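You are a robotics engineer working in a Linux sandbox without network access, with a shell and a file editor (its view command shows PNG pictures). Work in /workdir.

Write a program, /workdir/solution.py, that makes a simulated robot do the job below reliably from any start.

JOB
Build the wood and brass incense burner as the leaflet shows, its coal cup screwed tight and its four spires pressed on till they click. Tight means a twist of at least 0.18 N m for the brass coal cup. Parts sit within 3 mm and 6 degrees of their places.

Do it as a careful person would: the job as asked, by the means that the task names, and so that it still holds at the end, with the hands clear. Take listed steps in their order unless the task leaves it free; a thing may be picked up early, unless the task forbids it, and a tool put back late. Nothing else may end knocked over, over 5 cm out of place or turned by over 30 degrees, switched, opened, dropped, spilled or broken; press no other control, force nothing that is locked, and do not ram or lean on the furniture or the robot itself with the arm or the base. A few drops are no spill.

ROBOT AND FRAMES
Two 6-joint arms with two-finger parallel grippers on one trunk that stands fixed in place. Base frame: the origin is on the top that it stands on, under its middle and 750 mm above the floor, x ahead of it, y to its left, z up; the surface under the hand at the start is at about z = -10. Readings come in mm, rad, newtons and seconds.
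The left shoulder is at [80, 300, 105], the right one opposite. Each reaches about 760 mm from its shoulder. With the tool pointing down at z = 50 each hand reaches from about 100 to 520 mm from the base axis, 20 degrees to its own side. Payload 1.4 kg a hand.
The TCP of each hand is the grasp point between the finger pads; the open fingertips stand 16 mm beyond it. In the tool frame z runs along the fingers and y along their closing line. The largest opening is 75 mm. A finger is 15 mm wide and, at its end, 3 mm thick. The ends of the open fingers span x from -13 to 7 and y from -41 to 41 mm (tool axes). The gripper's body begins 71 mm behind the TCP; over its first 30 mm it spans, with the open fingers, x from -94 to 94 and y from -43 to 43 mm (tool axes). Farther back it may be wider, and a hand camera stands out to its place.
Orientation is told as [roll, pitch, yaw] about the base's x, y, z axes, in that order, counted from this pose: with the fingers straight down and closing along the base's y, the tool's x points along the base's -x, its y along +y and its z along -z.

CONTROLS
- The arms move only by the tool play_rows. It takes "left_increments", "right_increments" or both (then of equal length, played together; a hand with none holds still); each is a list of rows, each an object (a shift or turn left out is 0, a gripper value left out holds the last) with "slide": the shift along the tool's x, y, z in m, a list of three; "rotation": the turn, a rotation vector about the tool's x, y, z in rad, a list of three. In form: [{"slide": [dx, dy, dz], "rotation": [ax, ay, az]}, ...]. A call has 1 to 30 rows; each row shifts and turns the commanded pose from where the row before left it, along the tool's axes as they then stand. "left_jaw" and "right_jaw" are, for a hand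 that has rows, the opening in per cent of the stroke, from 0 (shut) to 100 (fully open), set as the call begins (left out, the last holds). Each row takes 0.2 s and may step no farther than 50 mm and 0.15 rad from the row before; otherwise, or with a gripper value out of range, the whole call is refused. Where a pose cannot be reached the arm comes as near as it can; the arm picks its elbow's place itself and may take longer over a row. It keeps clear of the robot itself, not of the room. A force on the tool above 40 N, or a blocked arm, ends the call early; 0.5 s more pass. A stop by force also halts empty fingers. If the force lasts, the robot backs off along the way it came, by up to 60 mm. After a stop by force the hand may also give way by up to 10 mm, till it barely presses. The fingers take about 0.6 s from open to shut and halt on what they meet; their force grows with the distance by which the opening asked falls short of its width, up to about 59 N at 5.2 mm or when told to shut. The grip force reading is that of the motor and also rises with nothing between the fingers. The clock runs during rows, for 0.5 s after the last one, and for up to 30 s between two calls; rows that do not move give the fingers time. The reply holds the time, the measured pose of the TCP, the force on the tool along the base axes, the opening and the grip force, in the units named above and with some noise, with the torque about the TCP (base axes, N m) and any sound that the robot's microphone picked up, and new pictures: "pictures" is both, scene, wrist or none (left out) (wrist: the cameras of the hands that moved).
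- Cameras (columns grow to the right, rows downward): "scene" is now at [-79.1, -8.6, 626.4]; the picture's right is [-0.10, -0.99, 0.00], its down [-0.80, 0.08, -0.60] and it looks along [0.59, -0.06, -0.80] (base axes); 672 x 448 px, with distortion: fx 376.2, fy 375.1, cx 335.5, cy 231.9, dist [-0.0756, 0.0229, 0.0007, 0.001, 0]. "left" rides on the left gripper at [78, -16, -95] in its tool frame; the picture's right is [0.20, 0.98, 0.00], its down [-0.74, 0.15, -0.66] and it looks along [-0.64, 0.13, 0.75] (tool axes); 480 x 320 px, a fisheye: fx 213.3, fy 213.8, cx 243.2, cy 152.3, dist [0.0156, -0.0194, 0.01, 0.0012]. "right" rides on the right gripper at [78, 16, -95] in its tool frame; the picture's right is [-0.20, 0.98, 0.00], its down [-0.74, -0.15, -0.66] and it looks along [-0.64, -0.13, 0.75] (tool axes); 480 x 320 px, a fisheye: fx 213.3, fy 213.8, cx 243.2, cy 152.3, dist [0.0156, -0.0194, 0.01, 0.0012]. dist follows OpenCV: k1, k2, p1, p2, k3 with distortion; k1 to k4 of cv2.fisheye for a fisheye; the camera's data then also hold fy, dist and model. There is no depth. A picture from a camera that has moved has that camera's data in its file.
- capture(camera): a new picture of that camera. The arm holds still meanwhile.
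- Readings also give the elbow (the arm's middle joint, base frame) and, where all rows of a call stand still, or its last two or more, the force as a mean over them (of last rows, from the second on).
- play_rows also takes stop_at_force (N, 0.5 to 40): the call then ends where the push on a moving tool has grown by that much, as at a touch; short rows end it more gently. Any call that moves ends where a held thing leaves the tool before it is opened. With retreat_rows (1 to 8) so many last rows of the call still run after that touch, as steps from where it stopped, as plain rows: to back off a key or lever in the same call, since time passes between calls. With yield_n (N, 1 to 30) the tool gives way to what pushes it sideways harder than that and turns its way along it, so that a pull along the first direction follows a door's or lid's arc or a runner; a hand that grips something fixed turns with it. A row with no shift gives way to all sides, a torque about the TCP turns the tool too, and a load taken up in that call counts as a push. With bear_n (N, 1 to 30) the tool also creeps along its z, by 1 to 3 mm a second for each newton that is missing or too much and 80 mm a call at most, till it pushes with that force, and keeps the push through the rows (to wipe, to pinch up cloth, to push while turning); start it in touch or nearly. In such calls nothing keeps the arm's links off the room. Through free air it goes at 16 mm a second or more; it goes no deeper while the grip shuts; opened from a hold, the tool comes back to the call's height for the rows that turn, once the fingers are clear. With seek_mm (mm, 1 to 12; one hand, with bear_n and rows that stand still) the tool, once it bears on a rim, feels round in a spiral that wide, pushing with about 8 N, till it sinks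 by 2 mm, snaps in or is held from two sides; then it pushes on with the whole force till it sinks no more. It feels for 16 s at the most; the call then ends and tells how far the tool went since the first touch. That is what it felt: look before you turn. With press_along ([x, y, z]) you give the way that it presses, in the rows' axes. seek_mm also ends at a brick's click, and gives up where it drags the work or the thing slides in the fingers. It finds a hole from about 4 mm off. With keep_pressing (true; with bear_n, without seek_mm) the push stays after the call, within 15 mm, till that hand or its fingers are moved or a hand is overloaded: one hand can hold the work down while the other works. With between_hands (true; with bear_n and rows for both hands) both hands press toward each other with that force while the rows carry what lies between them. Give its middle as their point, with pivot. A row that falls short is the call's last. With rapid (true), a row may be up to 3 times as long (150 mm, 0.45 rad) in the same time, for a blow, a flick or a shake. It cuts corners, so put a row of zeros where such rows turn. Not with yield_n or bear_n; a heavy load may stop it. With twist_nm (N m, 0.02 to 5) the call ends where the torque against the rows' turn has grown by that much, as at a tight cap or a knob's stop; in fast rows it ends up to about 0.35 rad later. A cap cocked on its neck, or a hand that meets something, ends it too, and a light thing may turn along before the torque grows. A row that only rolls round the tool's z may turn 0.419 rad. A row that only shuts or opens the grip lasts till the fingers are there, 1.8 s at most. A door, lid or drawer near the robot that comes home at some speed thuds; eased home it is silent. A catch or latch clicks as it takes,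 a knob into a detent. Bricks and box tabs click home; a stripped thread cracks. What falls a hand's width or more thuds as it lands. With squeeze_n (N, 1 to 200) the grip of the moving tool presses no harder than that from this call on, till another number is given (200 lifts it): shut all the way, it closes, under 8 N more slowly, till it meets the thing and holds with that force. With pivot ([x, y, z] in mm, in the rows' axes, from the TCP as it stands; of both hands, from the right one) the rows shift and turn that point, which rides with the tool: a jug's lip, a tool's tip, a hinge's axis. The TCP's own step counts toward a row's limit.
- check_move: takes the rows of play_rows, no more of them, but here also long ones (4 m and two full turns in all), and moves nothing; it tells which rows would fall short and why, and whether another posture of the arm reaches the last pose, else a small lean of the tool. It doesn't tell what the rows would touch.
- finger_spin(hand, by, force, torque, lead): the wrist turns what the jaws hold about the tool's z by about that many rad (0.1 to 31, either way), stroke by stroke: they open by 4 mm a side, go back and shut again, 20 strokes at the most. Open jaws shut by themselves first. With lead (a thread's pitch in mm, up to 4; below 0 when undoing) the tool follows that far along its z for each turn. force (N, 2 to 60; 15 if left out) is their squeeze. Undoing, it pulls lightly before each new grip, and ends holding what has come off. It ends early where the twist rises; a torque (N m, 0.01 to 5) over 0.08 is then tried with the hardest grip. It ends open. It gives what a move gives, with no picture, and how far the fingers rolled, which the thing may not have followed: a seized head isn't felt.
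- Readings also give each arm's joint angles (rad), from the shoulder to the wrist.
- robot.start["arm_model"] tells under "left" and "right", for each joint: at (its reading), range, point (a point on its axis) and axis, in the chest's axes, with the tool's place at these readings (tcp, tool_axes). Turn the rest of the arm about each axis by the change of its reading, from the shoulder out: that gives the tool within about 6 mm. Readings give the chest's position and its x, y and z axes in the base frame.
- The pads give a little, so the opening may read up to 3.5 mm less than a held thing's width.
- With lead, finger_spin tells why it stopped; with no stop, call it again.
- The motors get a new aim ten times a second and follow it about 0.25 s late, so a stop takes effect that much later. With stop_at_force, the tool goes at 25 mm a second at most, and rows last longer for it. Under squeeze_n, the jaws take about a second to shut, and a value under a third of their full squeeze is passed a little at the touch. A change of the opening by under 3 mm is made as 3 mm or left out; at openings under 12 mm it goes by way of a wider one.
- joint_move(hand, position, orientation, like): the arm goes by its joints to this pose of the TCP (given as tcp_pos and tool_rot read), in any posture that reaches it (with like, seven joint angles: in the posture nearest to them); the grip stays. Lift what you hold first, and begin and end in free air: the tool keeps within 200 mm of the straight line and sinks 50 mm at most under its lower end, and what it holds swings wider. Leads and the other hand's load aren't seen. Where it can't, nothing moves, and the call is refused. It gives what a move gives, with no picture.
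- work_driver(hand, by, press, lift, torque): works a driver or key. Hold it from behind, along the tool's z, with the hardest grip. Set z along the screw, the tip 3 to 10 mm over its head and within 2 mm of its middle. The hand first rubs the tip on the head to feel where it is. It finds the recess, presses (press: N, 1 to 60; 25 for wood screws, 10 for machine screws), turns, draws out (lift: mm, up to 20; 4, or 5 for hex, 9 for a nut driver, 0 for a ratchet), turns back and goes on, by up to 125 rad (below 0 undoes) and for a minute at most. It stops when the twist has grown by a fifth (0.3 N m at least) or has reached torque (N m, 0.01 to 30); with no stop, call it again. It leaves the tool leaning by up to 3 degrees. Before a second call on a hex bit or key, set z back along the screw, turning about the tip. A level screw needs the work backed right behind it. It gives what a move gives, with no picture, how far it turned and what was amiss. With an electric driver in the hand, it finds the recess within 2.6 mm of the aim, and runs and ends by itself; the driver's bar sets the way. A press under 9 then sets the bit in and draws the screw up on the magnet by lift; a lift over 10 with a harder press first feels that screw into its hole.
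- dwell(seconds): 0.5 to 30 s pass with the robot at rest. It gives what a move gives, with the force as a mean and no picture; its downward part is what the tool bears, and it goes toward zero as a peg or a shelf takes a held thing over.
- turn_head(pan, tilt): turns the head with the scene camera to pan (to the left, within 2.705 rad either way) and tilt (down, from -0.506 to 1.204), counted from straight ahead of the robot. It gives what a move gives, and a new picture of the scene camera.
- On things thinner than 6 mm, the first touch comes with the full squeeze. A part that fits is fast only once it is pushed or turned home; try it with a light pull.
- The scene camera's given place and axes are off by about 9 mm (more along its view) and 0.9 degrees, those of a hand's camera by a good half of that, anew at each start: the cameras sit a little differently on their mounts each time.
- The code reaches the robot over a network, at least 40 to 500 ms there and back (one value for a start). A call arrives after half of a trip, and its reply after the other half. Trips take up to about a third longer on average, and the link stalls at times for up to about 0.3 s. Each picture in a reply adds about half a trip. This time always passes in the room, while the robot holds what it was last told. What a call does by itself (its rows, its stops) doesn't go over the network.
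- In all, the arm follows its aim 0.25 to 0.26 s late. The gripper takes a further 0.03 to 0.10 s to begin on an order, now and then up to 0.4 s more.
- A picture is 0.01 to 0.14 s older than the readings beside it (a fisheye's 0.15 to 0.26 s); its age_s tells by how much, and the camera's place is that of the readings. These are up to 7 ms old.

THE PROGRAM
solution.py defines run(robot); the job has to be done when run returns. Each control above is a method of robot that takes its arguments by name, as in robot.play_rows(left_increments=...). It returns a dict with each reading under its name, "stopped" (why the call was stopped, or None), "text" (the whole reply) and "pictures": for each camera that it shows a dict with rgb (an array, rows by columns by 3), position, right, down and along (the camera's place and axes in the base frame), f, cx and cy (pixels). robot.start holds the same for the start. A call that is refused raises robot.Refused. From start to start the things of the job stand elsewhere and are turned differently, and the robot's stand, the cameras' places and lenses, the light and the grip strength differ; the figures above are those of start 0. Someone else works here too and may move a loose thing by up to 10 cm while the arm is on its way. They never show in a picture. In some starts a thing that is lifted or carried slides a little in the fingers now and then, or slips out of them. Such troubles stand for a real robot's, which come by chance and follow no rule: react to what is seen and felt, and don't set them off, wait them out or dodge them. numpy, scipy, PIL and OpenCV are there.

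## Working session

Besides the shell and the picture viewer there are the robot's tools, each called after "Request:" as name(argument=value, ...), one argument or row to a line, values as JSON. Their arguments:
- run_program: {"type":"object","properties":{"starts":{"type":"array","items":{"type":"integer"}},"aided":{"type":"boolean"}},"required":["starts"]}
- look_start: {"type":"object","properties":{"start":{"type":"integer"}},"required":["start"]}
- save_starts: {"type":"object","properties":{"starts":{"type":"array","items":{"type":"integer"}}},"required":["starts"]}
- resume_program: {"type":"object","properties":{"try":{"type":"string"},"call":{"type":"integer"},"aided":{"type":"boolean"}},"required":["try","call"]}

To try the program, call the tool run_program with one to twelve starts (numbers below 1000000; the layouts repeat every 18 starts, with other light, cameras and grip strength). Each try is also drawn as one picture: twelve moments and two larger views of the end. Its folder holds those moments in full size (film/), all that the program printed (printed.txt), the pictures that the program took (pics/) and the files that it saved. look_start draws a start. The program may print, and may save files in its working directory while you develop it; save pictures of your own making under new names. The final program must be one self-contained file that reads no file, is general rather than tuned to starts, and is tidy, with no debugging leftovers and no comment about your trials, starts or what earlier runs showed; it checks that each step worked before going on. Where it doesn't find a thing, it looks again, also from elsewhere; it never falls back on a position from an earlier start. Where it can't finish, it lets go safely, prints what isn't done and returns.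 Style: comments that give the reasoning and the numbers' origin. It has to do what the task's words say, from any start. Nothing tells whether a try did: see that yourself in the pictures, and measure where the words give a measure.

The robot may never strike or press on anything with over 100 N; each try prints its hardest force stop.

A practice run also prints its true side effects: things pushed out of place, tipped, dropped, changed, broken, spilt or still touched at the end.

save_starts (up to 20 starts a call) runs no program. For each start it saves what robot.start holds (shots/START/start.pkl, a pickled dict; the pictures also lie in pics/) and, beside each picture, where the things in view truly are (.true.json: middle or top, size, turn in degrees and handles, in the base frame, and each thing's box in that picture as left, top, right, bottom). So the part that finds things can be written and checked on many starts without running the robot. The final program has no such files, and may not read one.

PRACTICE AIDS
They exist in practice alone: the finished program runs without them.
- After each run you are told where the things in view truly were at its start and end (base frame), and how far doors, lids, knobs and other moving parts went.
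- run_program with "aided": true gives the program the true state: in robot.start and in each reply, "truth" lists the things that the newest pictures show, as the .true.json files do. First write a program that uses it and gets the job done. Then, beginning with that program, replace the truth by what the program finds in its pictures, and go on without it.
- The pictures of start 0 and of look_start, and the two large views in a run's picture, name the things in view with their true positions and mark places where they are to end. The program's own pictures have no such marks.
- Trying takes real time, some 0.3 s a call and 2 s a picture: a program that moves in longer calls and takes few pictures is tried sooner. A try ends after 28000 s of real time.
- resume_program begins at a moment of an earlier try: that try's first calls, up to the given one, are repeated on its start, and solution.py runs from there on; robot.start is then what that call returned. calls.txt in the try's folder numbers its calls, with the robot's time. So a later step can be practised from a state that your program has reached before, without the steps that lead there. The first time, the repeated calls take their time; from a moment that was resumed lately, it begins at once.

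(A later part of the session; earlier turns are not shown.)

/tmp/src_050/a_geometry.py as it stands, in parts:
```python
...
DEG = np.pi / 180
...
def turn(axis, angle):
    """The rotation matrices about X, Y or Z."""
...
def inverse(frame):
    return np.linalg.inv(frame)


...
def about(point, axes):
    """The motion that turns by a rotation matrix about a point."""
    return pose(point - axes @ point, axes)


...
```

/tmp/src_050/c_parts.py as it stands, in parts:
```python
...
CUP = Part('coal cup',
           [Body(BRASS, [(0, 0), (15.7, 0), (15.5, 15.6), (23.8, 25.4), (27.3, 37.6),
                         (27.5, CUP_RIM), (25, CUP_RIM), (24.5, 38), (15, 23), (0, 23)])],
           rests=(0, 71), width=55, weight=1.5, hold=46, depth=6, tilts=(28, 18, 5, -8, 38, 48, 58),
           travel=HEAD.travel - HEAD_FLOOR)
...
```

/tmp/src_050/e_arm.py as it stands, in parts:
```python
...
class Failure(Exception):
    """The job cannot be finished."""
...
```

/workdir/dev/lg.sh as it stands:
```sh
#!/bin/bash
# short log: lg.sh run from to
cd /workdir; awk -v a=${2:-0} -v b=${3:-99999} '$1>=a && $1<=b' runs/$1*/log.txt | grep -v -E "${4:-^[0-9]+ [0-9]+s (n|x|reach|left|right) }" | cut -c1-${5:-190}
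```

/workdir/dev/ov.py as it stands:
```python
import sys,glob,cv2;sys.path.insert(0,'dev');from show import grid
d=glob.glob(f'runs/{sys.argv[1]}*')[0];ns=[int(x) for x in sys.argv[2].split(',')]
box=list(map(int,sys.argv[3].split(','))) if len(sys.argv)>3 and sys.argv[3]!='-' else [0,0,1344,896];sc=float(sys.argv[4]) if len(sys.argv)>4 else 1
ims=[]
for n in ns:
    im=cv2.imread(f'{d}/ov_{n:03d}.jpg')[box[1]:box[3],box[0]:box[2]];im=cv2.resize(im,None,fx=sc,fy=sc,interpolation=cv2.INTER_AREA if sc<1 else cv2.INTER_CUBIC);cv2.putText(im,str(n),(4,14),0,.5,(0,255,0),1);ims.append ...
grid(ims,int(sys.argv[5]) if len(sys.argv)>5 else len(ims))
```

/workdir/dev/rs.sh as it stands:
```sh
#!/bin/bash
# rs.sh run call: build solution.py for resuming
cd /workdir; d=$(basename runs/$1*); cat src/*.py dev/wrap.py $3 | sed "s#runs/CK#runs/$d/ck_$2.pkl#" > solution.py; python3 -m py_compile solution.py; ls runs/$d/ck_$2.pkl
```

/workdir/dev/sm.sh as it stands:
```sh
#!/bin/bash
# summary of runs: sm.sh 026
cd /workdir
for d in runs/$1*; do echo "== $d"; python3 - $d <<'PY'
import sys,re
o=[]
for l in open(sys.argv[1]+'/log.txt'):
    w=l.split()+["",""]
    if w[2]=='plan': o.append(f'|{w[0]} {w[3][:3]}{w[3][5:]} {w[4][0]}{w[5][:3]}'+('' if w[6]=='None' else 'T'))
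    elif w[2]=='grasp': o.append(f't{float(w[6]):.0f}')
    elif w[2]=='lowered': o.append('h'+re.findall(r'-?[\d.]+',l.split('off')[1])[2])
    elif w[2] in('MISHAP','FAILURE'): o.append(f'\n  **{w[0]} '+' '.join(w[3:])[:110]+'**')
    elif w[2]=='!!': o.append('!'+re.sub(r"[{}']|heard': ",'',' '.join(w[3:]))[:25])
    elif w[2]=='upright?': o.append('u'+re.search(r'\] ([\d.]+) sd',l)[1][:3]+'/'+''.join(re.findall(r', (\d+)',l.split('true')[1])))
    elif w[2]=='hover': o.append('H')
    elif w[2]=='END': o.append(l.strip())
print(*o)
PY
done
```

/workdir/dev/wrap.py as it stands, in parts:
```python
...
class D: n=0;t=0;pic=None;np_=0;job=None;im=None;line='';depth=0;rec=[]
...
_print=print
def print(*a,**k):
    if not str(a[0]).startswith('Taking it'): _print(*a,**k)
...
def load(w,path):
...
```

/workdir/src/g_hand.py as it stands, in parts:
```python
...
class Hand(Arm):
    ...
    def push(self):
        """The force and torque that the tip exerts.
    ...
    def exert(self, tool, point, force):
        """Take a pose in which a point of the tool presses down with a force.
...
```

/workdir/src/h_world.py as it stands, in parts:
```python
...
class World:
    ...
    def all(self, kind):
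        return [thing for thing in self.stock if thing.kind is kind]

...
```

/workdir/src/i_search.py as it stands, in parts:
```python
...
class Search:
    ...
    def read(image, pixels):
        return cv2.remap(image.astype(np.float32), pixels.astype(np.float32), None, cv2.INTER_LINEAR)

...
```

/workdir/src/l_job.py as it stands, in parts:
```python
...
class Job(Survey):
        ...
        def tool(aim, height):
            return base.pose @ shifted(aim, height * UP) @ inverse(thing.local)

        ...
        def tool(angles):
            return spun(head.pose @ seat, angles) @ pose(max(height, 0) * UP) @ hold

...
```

Request:
run_program(
  starts=[88,90,91,93,94,95,98,99,100,101,102,103],
  aided=true,
)

```text
start 88: the program ran to its end; ended at 1049 s after 693 calls; force stops 0; side effects: none; picture: runs/059_start88/film.png
truly, at the start (base frame, mm): incense burner foot middle [212.0, -26.0, 72.0], turned 105.0 degrees; turned pillar middle [293.0, 155.0, 49.0], turned -96.0 degrees; turned pillar middle [288.0, 103.0, 49.0], turned -96.0 degrees; turned pillar middle [242.0, 161.0, 49.0], turned -96.0 degrees; turned pillar middle [236.0, 109.0, 49.0], turned -96.0 degrees; red middle spindle middle [486.0, 29.0, 29.0], turned 23.0 degrees; incense burner head middle [365.0, -227.0, 25.0], turned -172.0 degrees; pierced brass dome middle [372.0, -86.0, 22.0], turned -49.0 degrees; brass coal cup middle [498.0, -182.0, 24.0], turned -129.0 degrees; brass corner spire middle [301.0, 307.0, 4.0], turned -144.0 degrees; brass corner spire middle [396.0, 99.0, 4.0], turned 118.0 degrees; brass corner spire middle [271.0, 400.0, 4.0], turned -114.0 degrees; brass corner spire middle [450.0, 100.0, 4.0], turned -150.0 degrees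; pillar holder middle [265.0, 132.0, 7.0], turned -96.0 degrees; tin of brass polish middle [664.0, -529.0, 11.0], turned -83.0 degrees; leaflet middle [676.0, 13.0, 129.0], turned -94.0 degrees
truly, at the end (base frame, mm): incense burner foot middle [214.0, -27.0, 72.0], turned 106.0 degrees; turned pillar middle [177.0, -6.0, 83.0], turned -89.0 degrees; turned pillar middle [192.0, -64.0, 83.0], turned -106.0 degrees; incense burner head middle [214.0, -27.0, 143.0], turned -165.0 degrees; pierced brass dome middle [213.0, -27.0, 209.0], turned -49.0 degrees; brass coal cup middle [214.0, -27.0, 164.0], turned -146.0 degrees; brass corner spire middle [149.0, 10.0, 179.0], turned 107.0 degrees; brass corner spire middle [278.0, -64.0, 179.0], turned 61.0 degrees; brass corner spire middle [177.0, -91.0, 179.0], turned 120.0 degrees; brass corner spire middle [251.0, 38.0, 179.0], turned 137.0 degrees
BUILT

start 90: the program ran to its end; ended at 1128 s after 774 calls; force stops 0; side effects: none; picture: runs/059_start90/film.png
truly, at the start (base frame, mm): incense burner foot middle [413.0, -102.0, 72.0], turned -170.0 degrees; turned pillar middle [277.0, 87.0, 49.0], turned -111.0 degrees; turned pillar middle [258.0, 39.0, 49.0], turned -111.0 degrees; turned pillar middle [229.0, 106.0, 49.0], turned -111.0 degrees; turned pillar middle [210.0, 58.0, 49.0], turned -111.0 degrees; red middle spindle middle [366.0, 84.0, 28.0], turned -139.0 degrees; incense burner head middle [461.0, -376.0, 25.0], turned 179.0 degrees; pierced brass dome middle [296.0, -210.0, 22.0], turned -116.0 degrees; brass coal cup middle [469.0, -571.0, 24.0], turned -158.0 degrees; brass corner spire middle [430.0, 195.0, 4.0], turned 36.0 degrees; brass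 corner spire middle [381.0, 141.0, 4.0], turned -1.0 degrees; brass corner spire middle [352.0, 25.0, 4.0], turned 36.0 degrees; brass corner spire middle [261.0, -52.0, 4.0], turned -51.0 degrees; pillar holder middle [244.0, 73.0, 7.0], turned -111.0 degrees; leaflet middle [639.0, -33.0, 129.0], turned -94.0 degrees; tin of brass polish middle [703.0, -534.0, 11.0], turned -75.0 degrees
truly, at the end (base frame, mm): incense burner foot middle [414.0, -102.0, 72.0], turned -171.0 degrees; turned pillar middle [379.0, -77.0, 82.0], turned -96.0 degrees; turned pillar middle [448.0, -127.0, 82.0], turned 174.0 degrees; turned pillar middle [389.0, -137.0, 82.0], turned -126.0 degrees; red middle spindle middle [413.0, -102.0, 82.0], turned -177.0 degrees; incense burner head middle [414.0, -102.0, 142.0], turned -81.0 degrees; pierced brass dome middle [414.0, -102.0, 208.0], turned -94.0 degrees; brass coal cup middle [414.0, -102.0, 163.0], turned -134.0 degrees; brass corner spire middle [354.0, -58.0, 179.0], turned 134.0 degrees; brass corner spire middle [474.0, -146.0, 179.0], turned 93.0 degrees; brass corner spire middle [457.0, -42.0, 179.0], turned 128.0 degrees; brass corner spire middle [370.0, -162.0, 179.0], turned 144.0 degrees
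BUILT

start 91: the program ran to its end; ended at 1102 s after 730 calls; force stops 0; side effects: none; picture: runs/059_start91/film.png
truly, at the start (base frame, mm): incense burner foot middle [307.0, -35.0, 74.0], turned 91.0 degrees; turned pillar middle [306.0, 137.0, 51.0], turned -78.0 degrees; turned pillar middle [317.0, 86.0, 51.0], turned -78.0 degrees; turned pillar middle [255.0, 126.0, 51.0], turned -78.0 degrees; turned pillar middle [266.0, 75.0, 51.0], turned -78.0 degrees; red middle spindle middle [104.0, 71.0, 31.0], turned 111.0 degrees; incense burner head middle [442.0, -320.0, 27.0], turned -3.0 degrees; pierced brass dome middle [493.0, -525.0, 24.0], turned -141.0 degrees; brass coal cup middle [266.0, -187.0, 26.0], turned -79.0 degrees; brass corner spire middle [454.0, -11.0, 6.0], turned 112.0 degrees; brass corner spire middle [445.0, 286.0, 6.0], turned 168.0 degrees; brass corner spire middle [412.0, 60.0, 6.0], turned 70.0 degrees; brass corner spire middle [476.0, 75.0, 6.0], turned 28.0 degrees; pillar holder middle [286.0, 106.0, 9.0], turned -78.0 degrees; leaflet middle [625.0, 195.0, 131.0], turned -90.0 degrees; tin of brass polish middle [723.0, -473.0, 13.0], turned -75.0 degrees
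truly, at the end (base frame, mm): incense burner foot middle [307.0, -35.0, 74.0], turned 90.0 degrees; turned pillar middle [277.0, -5.0, 85.0], turned -91.0 degrees; turned pillar middle [336.0, -66.0, 85.0], turned -76.0 degrees; turned pillar middle [276.0, -65.0, 85.0], turned -76.0 degrees; turned pillar middle [337.0, -6.0, 85.0], turned -121.0 degrees; red middle spindle middle [307.0, -36.0, 85.0], turned 66.0 degrees; incense burner head middle [306.0, -35.0, 144.0], turned -1.0 degrees; pierced brass dome middle [307.0, -35.0, 210.0], turned -67.0 degrees; brass coal cup middle [307.0, -35.0, 165.0], turned -89.0 degrees; brass corner spire middle [359.0, 16.0, 181.0], turned 71.0 degrees; brass corner spire middle [254.0, 18.0, 181.0], turned 179.0 degrees; brass corner spire middle [253.0, -87.0, 181.0], turned -12.0 degrees; brass corner spire middle [357.0, -89.0, 181.0], turned -92.0 degrees
BUILT

start 93: the program ran to its end; ended at 1164 s after 786 calls; force stops 0; side effects: none; picture: runs/059_start93/film.png
truly, at the start (base frame, mm): incense burner foot middle [400.0, -187.0, 73.0], turned -49.0 degrees; turned pillar middle [319.0, 62.0, 50.0], turned -94.0 degrees; turned pillar middle [315.0, 10.0, 50.0], turned -94.0 degrees; turned pillar middle [267.0, 65.0, 50.0], turned -94.0 degrees; turned pillar middle [263.0, 13.0, 50.0], turned -94.0 degrees; red middle spindle middle [319.0, 199.0, 30.0], turned 106.0 degrees; incense burner head middle [420.0, -475.0, 26.0], turned -151.0 degrees; pierced brass dome middle [229.0, -454.0, 23.0], turned 36.0 degrees; brass coal cup middle [472.0, -336.0, 25.0], turned 154.0 degrees; brass corner spire middle [166.0, -53.0, 5.0], turned 111.0 degrees; brass corner spire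 middle [261.0, 263.0, 5.0], turned 152.0 degrees; brass corner spire middle [199.0, 52.0, 5.0], turned -92.0 degrees; brass corner spire middle [380.0, 114.0, 5.0], turned 7.0 degrees; leaflet middle [552.0, 135.0, 130.0], turned -90.0 degrees; pillar holder middle [291.0, 37.0, 8.0], turned -94.0 degrees; tin of brass polish middle [667.0, -586.0, 12.0], turned -81.0 degrees
truly, at the end (base frame, mm): incense burner foot middle [401.0, -187.0, 73.0], turned -49.0 degrees; turned pillar middle [443.0, -190.0, 84.0], turned -154.0 degrees; turned pillar middle [404.0, -145.0, 84.0], turned -50.0 degrees; turned pillar middle [398.0, -229.0, 84.0], turned -97.0 degrees; turned pillar middle [359.0, -184.0, 84.0], turned -154.0 degrees; red middle spindle middle [401.0, -187.0, 84.0], turned 95.0 degrees; incense burner head middle [401.0, -187.0, 144.0], turned -139.0 degrees; pierced brass dome middle [401.0, -187.0, 210.0], turned 107.0 degrees; brass coal cup middle [401.0, -187.0, 165.0], turned 76.0 degrees; brass corner spire middle [396.0, -261.0, 180.0], turned -13.0 degrees; brass corner spire middle [475.0, -193.0, 180.0], turned 90.0 degrees; brass corner spire middle [407.0, -113.0, 180.0], turned 130.0 degrees; brass corner spire middle [327.0, -181.0, 180.0], turned 103.0 degrees
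BUILT

start 94: the program ran to its end; ended at 1355 s after 800 calls; force stops 0; side effects: none; picture: runs/059_start94/film.png
truly, at the start (base frame, mm): incense burner foot middle [284.0, -118.0, 69.0], turned 11.0 degrees; turned pillar middle [373.0, 164.0, 46.0], turned -90.0 degrees; turned pillar middle [373.0, 112.0, 46.0], turned -90.0 degrees; turned pillar middle [321.0, 164.0, 46.0], turned -90.0 degrees; turned pillar middle [321.0, 112.0, 46.0], turned -90.0 degrees; red middle spindle middle [359.0, 292.0, 26.0], turned -28.0 degrees; incense burner head middle [249.0, -399.0, 22.0], turned -147.0 degrees; pierced brass dome middle [513.0, -202.0, 19.0], turned 109.0 degrees; brass coal cup middle [522.0, -103.0, 21.0], turned 49.0 degrees; brass corner spire middle [335.0, -11.0, 2.0], turned -158.0 degrees; brass corner spire middle [323.0, 239.0, 2.0], turned 90.0 degrees; brass corner spire middle [158.0, 38.0, 2.0], turned 113.0 degrees; brass corner spire middle [310.0, 316.0, 2.0], turned 32.0 degrees; pillar holder middle [347.0, 138.0, 4.0], turned -90.0 degrees; leaflet middle [597.0, 206.0, 127.0], turned -107.0 degrees; tin of brass polish middle [647.0, -496.0, 8.0], turned -84.0 degrees
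truly, at the end (base frame, mm): incense burner foot middle [285.0, -119.0, 69.0], turned 11.0 degrees; turned pillar middle [250.0, -96.0, 80.0], turned -110.0 degrees; turned pillar middle [309.0, -84.0, 80.0], turned -109.0 degrees; turned pillar middle [261.0, -155.0, 80.0], turned -80.0 degrees; red middle spindle middle [285.0, -119.0, 80.0], turned -85.0 degrees; incense burner head middle [285.0, -120.0, 140.0], turned 10.0 degrees; pierced brass dome middle [284.0, -119.0, 206.0], turned 135.0 degrees; brass coal cup middle [285.0, -119.0, 161.0], turned 25.0 degrees; brass corner spire middle [243.0, -181.0, 176.0], turned 108.0 degrees; brass corner spire middle [327.0, -58.0, 177.0], turned 133.0 degrees; brass corner spire middle [346.0, -162.0, 177.0], turned -134.0 degrees; brass corner spire middle [224.0, -77.0, 176.0], turned 115.0 degrees
BUILT

start 95: the program ran to its end; ended at 1197 s after 810 calls; force stops 0; side effects: none; picture: runs/059_start95/film.png
truly, at the start (base frame, mm): incense burner foot middle [309.0, -65.0, 66.0], turned -129.0 degrees; turned pillar middle [226.0, 139.0, 43.0], turned -66.0 degrees; turned pillar middle [248.0, 91.0, 43.0], turned -66.0 degrees; turned pillar middle [179.0, 117.0, 43.0], turned -66.0 degrees; turned pillar middle [200.0, 70.0, 43.0], turned -66.0 degrees; red middle spindle middle [252.0, 284.0, 23.0], turned 23.0 degrees; incense burner head middle [346.0, -288.0, 19.0], turned 13.0 degrees; pierced brass dome middle [507.0, -284.0, 16.0], turned 36.0 degrees; brass coal cup middle [182.0, -256.0, 18.0], turned 21.0 degrees; brass corner spire middle [535.0, 65.0, -2.0], turned -160.0 degrees; brass corner spire middle [211.0, 390.0, -2.0], turned 166.0 degrees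; brass corner spire middle [484.0, 72.0, -2.0], turned 14.0 degrees; brass corner spire middle [507.0, 214.0, -2.0], turned -47.0 degrees; pillar holder middle [213.0, 104.0, 1.0], turned -66.0 degrees; leaflet middle [680.0, 108.0, 123.0], turned -91.0 degrees; tin of brass polish middle [714.0, -445.0, 5.0], turned -77.0 degrees
truly, at the end (base frame, mm): incense burner foot middle [304.0, -64.0, 66.0], turned -124.0 degrees; turned pillar middle [296.0, -22.0, 77.0], turned -36.0 degrees; turned pillar middle [311.0, -106.0, 77.0], turned -85.0 degrees; turned pillar middle [262.0, -71.0, 77.0], turned -125.0 degrees; red middle spindle middle [304.0, -64.0, 77.0], turned -56.0 degrees; incense burner head middle [304.0, -64.0, 136.0], turned -36.0 degrees; pierced brass dome middle [303.0, -64.0, 202.0], turned 76.0 degrees; brass coal cup middle [304.0, -64.0, 157.0], turned -21.0 degrees; brass corner spire middle [231.0, -76.0, 173.0], turned -170.0 degrees; brass corner spire middle [316.0, -137.0, 173.0], turned -172.0 degrees; brass corner spire middle [292.0, 9.0, 173.0], turned 133.0 degrees; brass corner spire middle [377.0, -52.0, 173.0], turned 162.0 degrees
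BUILT

start 98: the program ran to its end; ended at 835 s after 526 calls; force stops 0; side effects: none; picture: runs/059_start98/film.png
truly, at the start (base frame, mm): incense burner foot middle [432.0, -159.0, 73.0], turned -6.0 degrees; turned pillar middle [237.0, -7.0, 50.0], turned -90.0 degrees; turned pillar middle [237.0, -59.0, 50.0], turned -90.0 degrees; turned pillar middle [185.0, -7.0, 50.0], turned -90.0 degrees; turned pillar middle [185.0, -59.0, 50.0], turned -90.0 degrees; red middle spindle middle [277.0, -251.0, 30.0], turned -93.0 degrees; incense burner head middle [306.0, -515.0, 26.0], turned -102.0 degrees; pierced brass dome middle [432.0, -298.0, 23.0], turned 141.0 degrees; brass coal cup middle [184.0, -357.0, 25.0], turned 91.0 degrees; brass corner spire middle [310.0, 211.0, 6.0], turned -80.0 degrees; brass corner spire middle [308.0, -33.0, 6.0], turned -35.0 degrees; brass corner spire middle [251.0, 101.0, 6.0], turned -78.0 degrees; brass corner spire middle [299.0, 273.0, 6.0], turned 18.0 degrees; leaflet middle [653.0, -120.0, 131.0], turned -94.0 degrees; pillar holder middle [211.0, -33.0, 8.0], turned -90.0 degrees; tin of brass polish middle [672.0, -587.0, 12.0], turned -81.0 degrees
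truly, at the end (base frame, mm): incense burner foot middle [433.0, -155.0, 73.0], turned -19.0 degrees; turned pillar middle [451.0, -194.0, 84.0], turned -169.0 degrees; turned pillar middle [395.0, -173.0, 84.0], turned -96.0 degrees; turned pillar middle [472.0, -137.0, 84.0], turned -155.0 degrees; turned pillar middle [415.0, -117.0, 84.0], turned -78.0 degrees; red middle spindle middle [433.0, -156.0, 84.0], turned -67.0 degrees; incense burner head middle [434.0, -155.0, 144.0], turned -20.0 degrees; pierced brass dome middle [432.0, -298.0, 23.0], turned 141.0 degrees; brass coal cup middle [433.0, -155.0, 165.0], turned 69.0 degrees; brass corner spire middle [310.0, 211.0, 6.0], turned -80.0 degrees; brass corner spire middle [308.0, -33.0, 6.0], turned -35.0 degrees; brass corner spire middle [251.0, 101.0, 6.0], turned -78.0 degrees; brass corner spire middle [292.0, -78.0, 5.0], turned -130.0 degrees
FAILURE too many moves have failed

start 99: the program ran to its end; ended at 1087 s after 713 calls; force stops 0; side effects: none; picture: runs/059_start99/film.png
truly, at the start (base frame, mm): incense burner foot middle [376.0, 10.0, 65.0], turned -66.0 degrees; turned pillar middle [117.0, 88.0, 42.0], turned -40.0 degrees; turned pillar middle [157.0, 55.0, 42.0], turned -40.0 degrees; turned pillar middle [84.0, 48.0, 42.0], turned -40.0 degrees; turned pillar middle [124.0, 15.0, 42.0], turned -40.0 degrees; red middle spindle middle [176.0, 314.0, 22.0], turned -116.0 degrees; incense burner head middle [548.0, -158.0, 18.0], turned 101.0 degrees; pierced brass dome middle [325.0, -165.0, 15.0], turned -109.0 degrees; brass coal cup middle [323.0, -345.0, 17.0], turned 158.0 degrees; brass corner spire middle [270.0, 82.0, -2.0],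 turned -108.0 degrees; brass corner spire middle [259.0, 211.0, -2.0], turned -43.0 degrees; brass corner spire middle [242.0, -94.0, -2.0], turned 175.0 degrees; brass corner spire middle [199.0, -17.0, -2.0], turned -164.0 degrees; leaflet middle [480.0, 261.0, 123.0], turned -43.0 degrees; pillar holder middle [121.0, 51.0, 0.0], turned -40.0 degrees
truly, at the end (base frame, mm): incense burner foot middle [376.0, 9.0, 65.0], turned -65.0 degrees; turned pillar middle [362.0, -31.0, 76.0], turned -52.0 degrees; turned pillar middle [391.0, 49.0, 76.0], turned -81.0 degrees; turned pillar middle [337.0, 23.0, 76.0], turned -155.0 degrees; red middle spindle middle [377.0, 9.0, 76.0], turned 152.0 degrees; incense burner head middle [376.0, 9.0, 136.0], turned 114.0 degrees; pierced brass dome middle [376.0, 9.0, 202.0], turned -100.0 degrees; brass coal cup middle [376.0, 9.0, 157.0], turned -177.0 degrees; brass corner spire middle [307.0, 35.0, 172.0], turned 158.0 degrees; brass corner spire middle [403.0, 78.0, 172.0], turned 133.0 degrees; brass corner spire middle [445.0, -18.0, 172.0], turned -152.0 degrees; brass corner spire middle [350.0, -61.0, 172.0], turned 123.0 degrees; leaflet middle [480.0, 261.0, 123.0], turned -43.0 degrees
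BUILT

start 100: the program ran to its end; ended at 1208 s after 797 calls; force stops 0; side effects: none; picture: runs/059_start100/film.png
truly, at the start (base frame, mm): incense burner foot middle [417.0, 29.0, 67.0], turned 135.0 degrees; turned pillar middle [288.0, 268.0, 43.0], turned -87.0 degrees; turned pillar middle [291.0, 216.0, 43.0], turned -87.0 degrees; turned pillar middle [236.0, 265.0, 43.0], turned -87.0 degrees; turned pillar middle [239.0, 213.0, 43.0], turned -87.0 degrees; red middle spindle middle [422.0, 283.0, 23.0], turned 8.0 degrees; incense burner head middle [189.0, -150.0, 19.0], turned 141.0 degrees; pierced brass dome middle [489.0, -208.0, 16.0], turned -119.0 degrees; brass coal cup middle [231.0, -346.0, 18.0], turned 96.0 degrees; brass corner spire middle [280.0, 56.0, -1.0], turned -171.0 degrees; brass corner spire middle [510.0, 264.0, -1.0], turned 69.0 degrees; brass corner spire middle [259.0, 448.0, -1.0], turned -1.0 degrees; pillar holder middle [263.0, 240.0, 1.0], turned -87.0 degrees; leaflet middle [668.0, 116.0, 124.0], turned -82.0 degrees; tin of brass polish middle [713.0, -394.0, 5.0], turned -74.0 degrees
truly, at the end (base frame, mm): incense burner foot middle [417.0, 27.0, 67.0], turned 134.0 degrees; turned pillar middle [418.0, 69.0, 77.0], turned -167.0 degrees; turned pillar middle [417.0, -16.0, 77.0], turned -151.0 degrees; turned pillar middle [375.0, 28.0, 77.0], turned -107.0 degrees; red middle spindle middle [417.0, 26.0, 77.0], turned 9.0 degrees; incense burner head middle [418.0, 27.0, 137.0], turned -137.0 degrees; pierced brass dome middle [418.0, 27.0, 203.0], turned -91.0 degrees; brass coal cup middle [417.0, 27.0, 158.0], turned 98.0 degrees; brass corner spire middle [492.0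, 24.0, 174.0], turned 121.0 degrees; brass corner spire middle [415.0, -48.0, 174.0], turned 161.0 degrees; brass corner spire middle [420.0, 101.0, 174.0], turned 149.0 degrees; brass corner spire middle [343.0, 29.0, 174.0], turned 133.0 degrees
BUILT

start 101: the program ran to its end; ended at 1255 s after 762 calls; force stops 0; side effects: none; picture: runs/059_start101/film.png
truly, at the start (base frame, mm): incense burner foot middle [330.0, -54.0, 72.0], turned -92.0 degrees; turned pillar middle [411.0, 221.0, 48.0], turned -95.0 degrees; turned pillar middle [407.0, 169.0, 48.0], turned -95.0 degrees; turned pillar middle [360.0, 226.0, 48.0], turned -95.0 degrees; turned pillar middle [355.0, 174.0, 48.0], turned -95.0 degrees; red middle spindle middle [405.0, 72.0, 28.0], turned 114.0 degrees; incense burner head middle [290.0, -259.0, 24.0], turned 165.0 degrees; pierced brass dome middle [424.0, -299.0, 21.0], turned 14.0 degrees; brass coal cup middle [556.0, -406.0, 23.0], turned 88.0 degrees; brass corner spire middle [504.0, 188.0, 4.0], turned 94.0 degrees; brass corner spire middle [133.0, 163.0, 4.0], turned 171.0 degrees; brass corner spire middle [191.0, 4.0, 4.0], turned -21.0 degrees; brass corner spire middle [459.0, 32.0, 4.0], turned 5.0 degrees; pillar holder middle [383.0, 197.0, 6.0], turned -95.0 degrees; tin of brass polish middle [679.0, -486.0, 10.0], turned -79.0 degrees; leaflet middle [685.0, 72.0, 129.0], turned -95.0 degrees
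truly, at the end (base frame, mm): incense burner foot middle [331.0, -54.0, 72.0], turned -93.0 degrees; turned pillar middle [359.0, -86.0, 82.0], turned -124.0 degrees; turned pillar middle [300.0, -82.0, 82.0], turned 176.0 degrees; turned pillar middle [303.0, -22.0, 82.0], turned -139.0 degrees; turned pillar middle [363.0, -26.0, 82.0], turned -124.0 degrees; red middle spindle middle [331.0, -54.0, 82.0], turned 109.0 degrees; incense burner head middle [331.0, -54.0, 142.0], turned 176.0 degrees; pierced brass dome middle [332.0, -54.0, 208.0], turned 55.0 degrees; brass coal cup middle [331.0, -54.0, 163.0], turned 91.0 degrees; brass corner spire middle [380.0, -111.0, 179.0], turned 130.0 degrees; brass corner spire middle [275.0, -103.0, 179.0], turned -134.0 degrees; brass corner spire middle [283.0, 2.0, 179.0], turned 130.0 degrees; brass corner spire middle [388.0, -6.0, 179.0], turned 131.0 degrees
BUILT

start 102: the program ran to its end; ended at 1232 s after 791 calls; force stops 0; side effects: none; picture: runs/059_start102/film.png
truly, at the start (base frame, mm): incense burner foot middle [323.0, -90.0, 68.0], turned -40.0 degrees; turned pillar middle [289.0, 120.0, 45.0], turned -75.0 degrees; turned pillar middle [303.0, 70.0, 45.0], turned -75.0 degrees; turned pillar middle [239.0, 107.0, 45.0], turned -75.0 degrees; turned pillar middle [252.0, 57.0, 45.0], turned -75.0 degrees; red middle spindle middle [542.0, 37.0, 25.0], turned 15.0 degrees; incense burner head middle [430.0, -285.0, 21.0], turned 104.0 degrees; pierced brass dome middle [210.0, -510.0, 18.0], turned 173.0 degrees; brass coal cup middle [298.0, -312.0, 20.0], turned -178.0 degrees; brass corner spire middle [198.0, 217.0, 0.0], turned 6.0 degrees; brass corner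 spire middle [221.0, 273.0, 0.0], turned 111.0 degrees; brass corner spire middle [391.0, 25.0, 0.0], turned 142.0 degrees; brass corner spire middle [454.0, -74.0, 0.0], turned -132.0 degrees; pillar holder middle [271.0, 88.0, 3.0], turned -75.0 degrees; leaflet middle [702.0, -33.0, 126.0], turned -94.0 degrees; tin of brass polish middle [662.0, -574.0, 7.0], turned -82.0 degrees
truly, at the end (base frame, mm): incense burner foot middle [324.0, -91.0, 68.0], turned -39.0 degrees; turned pillar middle [319.0, -49.0, 79.0], turned -39.0 degrees; turned pillar middle [328.0, -133.0, 79.0], turned -69.0 degrees; turned pillar middle [282.0, -96.0, 79.0], turned -129.0 degrees; incense burner head middle [324.0, -91.0, 139.0], turned 52.0 degrees; pierced brass dome middle [323.0, -91.0, 205.0], turned -91.0 degrees; brass coal cup middle [324.0, -91.0, 160.0], turned 160.0 degrees; brass corner spire middle [315.0, -17.0, 175.0], turned 125.0 degrees; brass corner spire middle [250.0, -99.0, 175.0], turned 115.0 degrees; brass corner spire middle [332.0, -165.0, 175.0], turned -160.0 degrees; brass corner spire middle [398.0, -82.0, 175.0], turned 113.0 degrees
BUILT

start 103: the program ran to its end; ended at 1087 s after 701 calls; force stops 0; side effects: none; picture: runs/059_start103/film.png
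truly, at the start (base frame, mm): incense burner foot middle [318.0, -120.0, 73.0], turned 89.0 degrees; turned pillar middle [390.0, 105.0, 49.0], turned -102.0 degrees; turned pillar middle [379.0, 54.0, 49.0], turned -102.0 degrees; turned pillar middle [339.0, 116.0, 49.0], turned -102.0 degrees; turned pillar middle [328.0, 65.0, 49.0], turned -102.0 degrees; red middle spindle middle [206.0, 294.0, 29.0], turned -27.0 degrees; incense burner head middle [249.0, -355.0, 25.0], turned 78.0 degrees; pierced brass dome middle [381.0, -395.0, 22.0], turned 0.0 degrees; brass coal cup middle [396.0, -297.0, 24.0], turned 6.0 degrees; brass corner spire middle [244.0, 192.0, 5.0], turned 0.0 degrees; brass corner spire middle [307.0, 224.0, 5.0], turned 53.0 degrees; brass corner spire middle [454.0, 96.0, 5.0], turned 130.0 degrees; brass corner spire middle [135.0, -26.0, 5.0], turned 89.0 degrees; pillar holder middle [359.0, 85.0, 7.0], turned -102.0 degrees; leaflet middle [638.0, 37.0, 130.0], turned -84.0 degrees; tin of brass polish middle [649.0, -583.0, 11.0], turned -80.0 degrees
truly, at the end (base frame, mm): incense burner foot middle [318.0, -127.0, 73.0], turned 98.0 degrees; turned pillar middle [285.0, -101.0, 83.0], turned -116.0 degrees; turned pillar middle [293.0, -161.0, 83.0], turned -112.0 degrees; red middle spindle middle [318.0, -127.0, 83.0], turned -73.0 degrees; incense burner head middle [319.0, -127.0, 143.0], turned -173.0 degrees; pierced brass dome middle [318.0, -127.0, 209.0], turned 51.0 degrees; brass coal cup middle [318.0, -127.0, 164.0], turned -9.0 degrees; brass corner spire middle [260.0, -82.0, 180.0], turned 125.0 degrees; brass corner spire middle [364.0, -69.0, 180.0], turned 129.0 degrees; brass corner spire middle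 [273.0, -186.0, 180.0], turned 165.0 degrees; brass corner spire middle [377.0, -173.0, 180.0], turned -168.0 degrees
BUILT
```

```bash
cd /workdir && cat > dev/sx.sh <<'E'
#!/bin/bash
# only the unusual moves of runs
cd /workdir; dev/sm.sh $1 | python3 -c "
import sys,re
for r in sys.stdin.read().split('== runs/')[1:]:
    n,b=r.split('\n',1);b=re.sub(r'\s+',' ',b);b=re.sub(r'!(left|right) hand out of reach, a?','!',b).replace(' the ',' ')
    o=[]
    for m in b.split('|')[1:]:
        u=[float(x) for x in re.findall(r' u([\d.]+)/',m)]
        if '**' in m or len(re.findall(r' h-?\d',m))>1 or len(u)>2 or u and max(u)>1.3: o.append(re.sub(r'; the commanded[^*]*|\d+ \d+s END.*','',m).strip())
    print(n[9:],'|'.join(o)[:${2:-900}])
"
E
chmod +x dev/sx.sh; dev/sx.sh 059
```

```text
100 103 pil2 l0.4 t24 h10.5 h0.7 u0.2/0
101 503 spi1 l2.8 t103 h7.5 h3.1 t30 !snap|588 spi0 l5.0T t77 !stopped: stopped (left ha **600 spire has slipped **
102 577 spi1 r7.4T t87 **587 spire cannot reach its place as it is held ** **589 spire cannot reach its place as it is held ** h0.6|616 spi1 r8.0T t84 **626 spire cannot reach its place as it is held ** **628 spire cannot reach its place as it is held ** h1.
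103 
88 175 pil0 l0.1 t24 h0.9 u0.5/0 u0.5/0 u0.4/1 H|557 spi3 l2.4 **563 spire needs another grip **
90 58 pil1 r0.4 t24 h11.1 h0.5 u0.2/0|425 spi3 l1.2 t90 h6.1 h8.1 h2.5
91 419 spi1 l1.7 **424 spire is not where it was **
93 465 spi3 l1.3 t90 h6.5 h9.3 h2.3|583 spi1 r1.4 **589 spire is not where it was **
94 169 pil0 l0.1 t24 h11.6 h1.1 u0.5/1 u0.3/0|441 spi1 l1.1 t90 h6.4 h2.3 t30 !snap
95 60 pil0 r0.2 t24 h10.9 h0.6 u0.1/0|168 pil2 r0.1 t24 h11.3 h0.4 u0.5/0 u0.0/0|646 spi0 l2.0 **655 left hand met something on its way **|657 spi0 l2.5 t64 h8.8 h8.2 h1.6
98 475 spi0 l1.2 t90 h-7.6 !thud **513 no hand can reach spire ** **514 no hand can reach spire ** **515 no hand can reach spire ** **516 no hand can reach spire ** **517 no hand can reach spire ** **518 no hand can reach spire ** **519 no hand can reach spire ** **520 no hand can reach spire ** **521 no hand can reach spire ** **522 no hand can reach spire ** **523 no hand can reach spire ** **524 too many moves have failed **
99 486 spi1 l1.8 t77 h5.1 h0.9 t30 !snap
```

```bash
cd /workdir && dev/lg.sh 059_start98 486 513 zzz 140 | sed 's/ tz .*//' ; python3 dev/ov.py 059_start98 $(dev/lg.sh 059_start98 486 513 zzz 190 | grep -o "pic[0-9]* l" | tr -d 'pic l' | head -4| paste -sd,) - 0.6 2
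```

```text
486 767s TRUE spir(370,260,440 y169 t4)
487 772s TRUE spir(385,-91,204 y124 t0)
489 773s   pic97 l: head-15 spire0-23 cup-2
490 773s   pic98 s: head-28 foot-36 cup+62(0.2,-0.1)
491 775s reach 1 [0.7 0.2 1. ] push [ 0.7 -0.8 -0.2]
492 775s   pic99 l: head-14 spire0-23
499 781s reach 7 [0. 0.3 0.5] push [-0.6 0.4 0.4]
499 781s lower off [ 0.2 -0.2 12. ] [0.2 0.1 0. ] push [-0.6 0.4 0.4]
500 782s n off [ 0.6 -0.4 13.8] [ 0.2 -0.4 0. ] push [-0.2 0. 0.2]
501 784s n off [-0.1 0.6 12.5] [ 0.1 -0.4 0.1] push [-0.2 -0.1 -0.1]
502 785s n off [ 0.1 -1.8 11.5] [-0.2 -0.2 -0.4] push [ 0.2 -0.2 -0.3]
503 786s n off [-0.3 0.1 9.6] [0. 0.2 0.1] push [ 0.8 -0.9 -0.3]
504 787s n off [0.5 0.3 7.7] [-0.1 -0.1 0.2] push [ 0.5 -0.4 -0.2]
505 788s n off [-0.2 -0.1 5.5] [-0.1 -0.1 0.1] push [ 0.7 -0.4 -0.3]
506 789s n off [-0.2 -0.6 2.4] [-0.1 0.3 -0.3] push [ 0.8 -0.7 -0.2]
507 791s n off [-0.2 -1.7 -1.1] [ 0.2 0.3 -0.3] push [ 0.5 -0.5 -0.1]
508 792s n off [-0.9 -0.3 -5.4] [ 0.1 -0. 0.1] push [ 0.4 -0.7 -0.3]
509 793s n off [ 0.1 0.5 -7.6] [ 0. -0.3 0.1] push [-0.4 0.2 -0.3]
509 793s lowered None off [ 0.1 0.5 -7.6] [ 0. -0.3 0.1] push [-0.4 0.2 -0.3]
510 794s !! {'heard': 'thud'}
510 794s TRUE spir(292,-77,6 y-130 t90)
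512 796s   pic100 l: head-15 spire0-2 cup-17
513 796s   pic101 s: foot+94(2.7,2.1) head+87(0.6,0.1) cup+72(0.3,0.1)
513 796s ADVANCE spire
513 796s sits spire0 True [-0.9 0.9 -7.5] 0.38
513 796s MISHAP no hand can reach the spire
513 796s DISENGAGE
```

View /workdir/v/a.png

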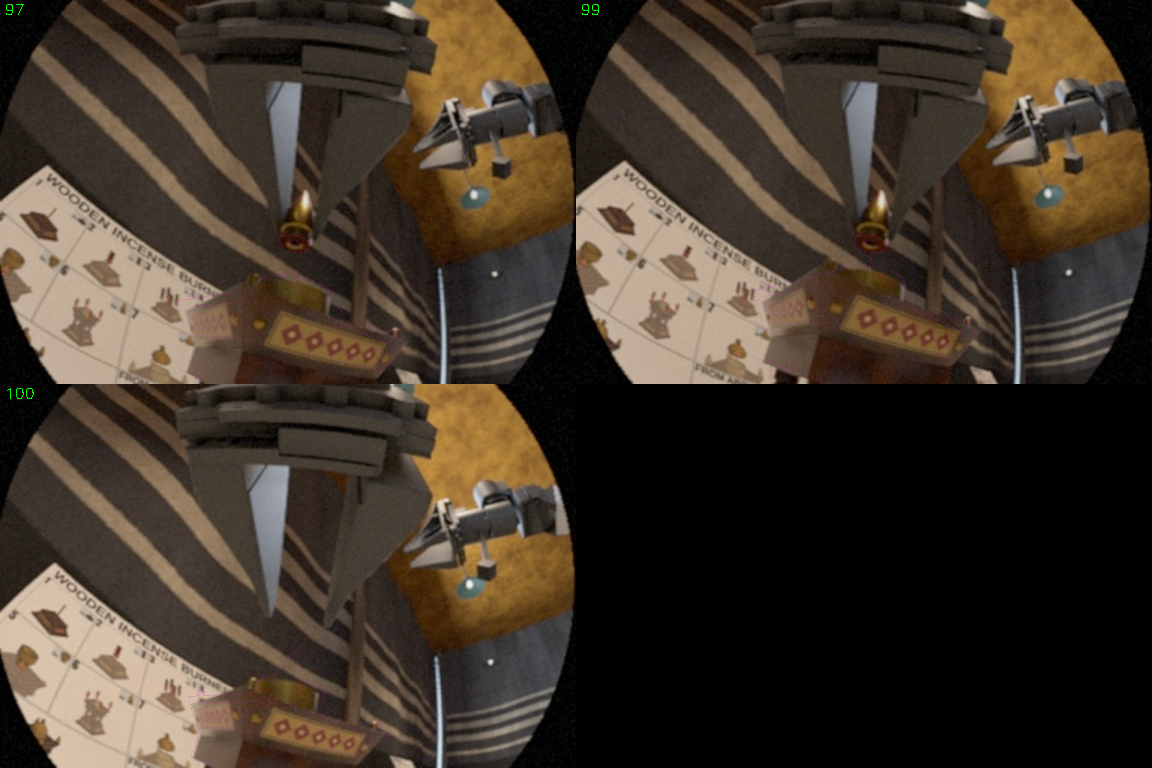

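```bash
cd /workdir && dev/lg.sh 059_start98 440 486 zzz 160 | grep -v "reach"; tail -3 runs/059_start98/screw.txt | cut -c1-300; echo; grep -h "TRUE.*foot" runs/059_start103/log.txt runs/059_start95/log.txt | cut -c1-60; grep "ADVANCE spire" runs/059_start103/log.txt | head -1; tail -1 runs/059_start103/screw.txt
```

```text
441 685s   pic89 l: head+83(1.0,0.0)
451 703s   pic90 l: head+87(0.3,-0.2)
465 725s   pic91 l: head+85(0.3,-0.1)
469 733s TRUE pill(452,-194,84 y-161 t0) pill(393,-183,84 y-87 t0) head(428,-159,144 y-11 t0) cup(428,-159,165 y80 t0)
470 734s TRUE foot(433,-155,73 y-19 t0) pill(395,-173,84 y-96 t0) pill(472,-137,84 y-155 t0) pill(415,-117,84 y-78 t0) spin(433,-156,84 y-67 t0) head(433,-155,1
475 742s   pic92 l: head-17 cup+48(5.9,-1.9)
475 742s ADVANCE spire
475 742s plan spire0 left 1.2 None 0.44
478 750s   pic93 l: spire0+86(1.0,0.2) spire1+89(0.3,0.3)
480 752s   pic94 l: spire0+90(0.9,0.4) spire1+89(0.1,0.2)
482 753s   pic95 l: spire0+79(0.6,-0.2) spire1+88(0.2,0.2)
483 757s grasp left spire0 tilt 90.23 push [-0.2 -0.5 -2.9] tz -23 0 F [ 1.3 -1. -1.8] w 14.0
485 759s   pic96 l: spire0+88(0.2,-0.2)
485 759s place left spire0 
486 767s TRUE spir(370,260,440 y169 t4)
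9:-70,-55 9:110,-20 9:90,-57 9:0,45 0:90,-174
9:40,28 9:150,55 9:80,58 9:140,111 0:20,-163
9:120,231 9:450,325 8:-450,-477 

415 632s TRUE foot(319,-127,73 y98 t0) pill(285,-101,83 y-11
421 641s TRUE foot(304,-65,66 y-125 t0) pill(297,-23,77 y-36
420 637s ADVANCE spire
14:90,323 14:170,269 14:160,369 14:260,304 14:230,446 14:290,342 14:340,355 14:490,498 8:-230,-415 
```

```bash
cd /workdir && for d in runs/059_* runs/057_*; do echo -n "${d:14} "; tail -1 $d/screw.txt | awk '{for(i=(NF>3?NF-3:1);i<=NF;i++) printf "%s ",$i; print ""}'; done; cat > /tmp/t.py <<'E'
import pickle,glob,numpy as np
for d in sorted(glob.glob('runs/059_*')):
    rec=pickle.load(open(d+'/rec.pkl','rb'))
    n=int([l for l in open(d+'/log.txt') if 'ADVANCE spire' in l][0].split()[0]);o=[]
    for i in range(n-9,n-1):
        T=rec[i][2].get('truth');T=T['things'] if isinstance(T,dict) else T or []
        y={t['name'].split()[-1]:t['yaw'] for t in T}
        if 'cup' in y and 'head' in y: o.append(f"{y['head']:.0f}/{(y['cup']-y['head'])%360:.0f}")
    print(d[14:],*o)
E
python3 /tmp/t.py
```

```text
100 9:200,403 14:250,430 14:670,538 8:-340,-314 
101 14:140,344 14:260,533 14:560,486 8:-260,-173 
102 14:250,271 14:150,171 14:390,289 8:-100,-177 
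103 14:290,342 14:340,355 14:490,498 8:-230,-415 
88 14:270,367 14:340,466 14:520,442 8:-270,-491 
90 14:180,443 14:260,500 14:550,520 8:-180,-329 
91 14:230,264 14:560,454 8:-310,-399 
93 9:260,407 14:440,480 8:-90,-373 
94 14:180,401 14:300,480 14:410,515 8:-160,-145 
95 14:280,391 14:310,394 14:500,554 8:-500,-534 
98 9:120,231 9:450,325 8:-450,-477 
99 14:210,424 14:290,565 14:600,487 8:-380,-248 
87 14:250,466 14:220,385 14:600,547 8:-330,-406 
89 9:250,529 14:320,576 14:430,575 8:-270,-333 
92 9:250,454 14:400,578 8:-310,-421 
96 14:290,229 14:370,205 8:-70,-152 
97 14:270,317 14:290,364 14:450,509 8:-250,-246 
100 -137/279 -137/257 -137/235 -137/229 -137/224 -137/235 -137/235 -137/235
101 176/281 176/281 176/275 176/270 176/264 176/275 176/276 176/276
102 50/135 50/114 50/108 50/101 50/96 50/108 50/108 50/108
103 178/171 178/168 178/168 178/164 -173/164 -173/165 -173/165 -173/165
88 -166/34 -166/27 -166/22 -166/16 -167/11 -165/19 -165/19 -165/19
90 -82/326 -82/320 -82/314 -82/308 -82/302 -82/307 -82/307 -82/307
91 -1/271 -1/271 -1/271 -2/267 -2/262 -1/272 -1/272 -1/272
93 -140/236 -140/236 -140/236 -140/215 -140/209 -140/216 -140/216 -140/216
94 9/20 9/20 9/15 9/10 9/4 10/15 10/15 10/15
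95 -41/46 -41/27 -41/22 -41/16 -42/12 -36/15 -36/15 -36/15
98 -8/109 -8/109 -8/109 -11/91 -20/80 -20/90 -20/90 -20/90
99 113/81 113/76 113/70 113/64 113/58 113/69 113/69 113/69
```

```bash
cd /workdir && cat > dev/tq.py <<'E'
import pickle,glob,sys,numpy as np
for d in sorted(glob.glob(f'runs/{sys.argv[1]}*')):
    rec=pickle.load(open(d+'/rec.pkl','rb'));L=open(d+'/log.txt').readlines();n0=int(L[-1].split()[0])-len(rec)+1
    n=int([l for l in L if 'ADVANCE spire' in l or 'END' in l][0].split()[0])-n0;o=[];h=[l for l in L if 'grasp' in l and 'cup' in l][-1].split()[3];last=None
    for i in range(max(n-30,1),n-1):
        r=rec[i][2];T=r.get('truth');T=T['things'] if isinstance(T,dict) else T or []
        y={t['name'].split()[-1]:t['yaw'] for t in T}
        if 'cup' in y and 'head' in y and r.get(h+'_grip_width',99)<60: o.append((y['cup']-y['head'],y['head'],r[h+'_wrist_torque'][2],r[h+'_wrist_force'][2]))
    o=np.array(o[-int(sys.argv[2]):]);a=np.unwrap(o[:,0],period=360);a-=a.min()
    print(d[14:],*[f"{x:.0f}:{t*100:.0f}"+(f'[{y-o[0,1]:.0f}]' if abs(y-o[0,1])>1.5 else '') for x,(_,y,t,f) in zip(a,o)])
E
python3 dev/tq.py 05[79] 11; python3 - <<'E'
import pickle
r=pickle.load(open('/workdir/runs/059_start100/rec.pkl','rb'))[-3][2];T=r['truth'];print(type(T),[k for k in T] if isinstance(T,dict) else '',[t for t in (T['things'] if isinstance(T,dict) else T) if 'cup' in t['name']])
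E
ls runs/059_start100 | grep -v "ov_\|ck_"
```

```text
87 62:14 40:26 34:9 28:28 23:33 17:19 11:25 6:22 0:60 8:-33[2] 8:-1[2]
89 62:18 56:14 50:8 30:7 30:7 30:-4 11:25[-4] 6:32[-4] 0:43[-4] 9:-27[-3] 9:-2[-3]
92 91:13 69:16 62:5 41:13 26:9 26:1 26:1 6:25 0:40 9:-31 9:6
96 34:20 28:22 22:11 16:8 10:13 10:3 10:4 6:29[-2] 0:37[-2] 12:-7 12:1
97 38:14 38:-6 34:20 28:18 22:16 16:26 11:27 5:29 0:45 10:-25 10:-3
100 97:8 96:-2 96:-5 76:11 55:10 33:12 11:20 5:25 0:67 11:-34 11:-5
101 52:16 45:11 24:26 17:18 17:-6 17:-2 11:14 6:26 0:56 11:-26 12:-2
102 103:3 104:-3 83:3 61:8 39:11 18:18 12:25 5:15 0:39 12:-10 12:3
103 35:-4 30:9 24:17 19:16 12:26 7:23 4:29 4:34 0:49 0:-23[-352] 1:9[-352]
88 77:3 55:12 34:20 28:14 23:32 16:13 11:27 5:34 0:52[-2] 8:-27 8:2
90 47:12 41:20 35:7 30:19 24:15 18:18 12:18 6:26 0:55 5:-18 5:-6
91 83:8 61:4 40:15 18:14 9:17 9:4[-2] 9:1[-2] 5:23[-3] 0:56[-3] 10:-31[-2] 10:-3[-2]
93 98:8 76:15 54:13 34:16 28:12 27:13 27:3 6:26 0:44 7:-9 7:-3
94 34:21 28:23 21:12 15:28 16:15 16:-10 11:18 6:30 0:41 11:-16 11:-2
95 44:18 43:5 44:-2 39:11 34:11 15:21 10:28 4:31 0:50[-2] 3:-50[4] 3:2[4]
98 106:0 86:4 65:15 43:8 30:14 29:2 29:-3 11:12[-3] 0:45[-12] 10:-45[-12] 10:10[-12]
99 92:-4 72:11 51:14 29:19 23:15 18:34 12:21 6:29 0:60 11:-38 11:-7
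<class 'list'>  [{'name': 'brass coal cup', 'centre': [417.0, 27.0, 158.0], 'size': [55.0, 55.0, 54.0], 'yaw': 98.0, 'tilt': 0, 'foot_top_z': [131.0, 185.0]}]
calls.txt
film
film.png
fits.pkl
log.txt
ov
pics
printed.txt
rec.pkl
screw.txt
solution.py
start.pkl
```

```bash
cd /workdir && cat > dev/x7.py <<'E'
def ys():
    y={t['name'].split()[-1]:t['yaw'] for t in D.last};return (y['cup']-y['head'])%360,y['head']
def xscrew(self,hand,cup,hold):
    head,foot,seat=cup.parent,cup.parent.parent,cup.local;point=inverse(hold)[:3,3];c0,h0=ys()
    def rep(): c,h=ys();return f'{c-c0:.0f}/{h-h0:.0f}:{hand.load[5]/10:.0f},{-hand.push()[5]/10:.0f}'
    for force,step,n in [(4,4,8),(4,-4,6),(14,2,3),(14,-2,16),(20,-2,5),(26,-2,5),(26,1,8)]:
        T=hand.tool.pose;C=T@inverse(hold);o=[]
        hand.exert(T,point,force);o.append(rep())
        for i in range(1,n+1):
            hand.exert(about(C[:3,3],turn(Z,i*step*DEG))@T,point,force);o.append(rep())
        hand.exert(hand.tool.pose,point,2);o.append('| '+rep())
        _print(force,step,*o,self.heard)
    raise Failure('done')
Job.screw=xscrew
_b=Job.build
def build(self): self.all(CUP)[0].fitted=False;_b(self)
Job.build=build
E
grep "ADVANCE spire" runs/059_start100/log.txt runs/059_start91/log.txt -m1; dev/rs.sh 059_start100 $(grep "ADVANCE spire" runs/059_start100/log.txt -m1 | cut -d' ' -f1) dev/x7.py; head -8 runs/059_start100/screw.txt | sed 's/,-\?[0-9]*//g; s/9://g'
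```

```text
runs/059_start100/log.txt:490 738s ADVANCE spire
runs/059_start91/log.txt:419 609s ADVANCE spire
runs/059_start100/ck_490.pkl
60 0:30
60 80 70 10 -10 0:0
90 100 100 80 60 0:20
40 70 110 50 110 0:-30
40 80 80 80 0 0:10
90 110 70 90 40 0:10
80 60 90 80 90 0:-20
30 -10 80 70 50 0:10
```

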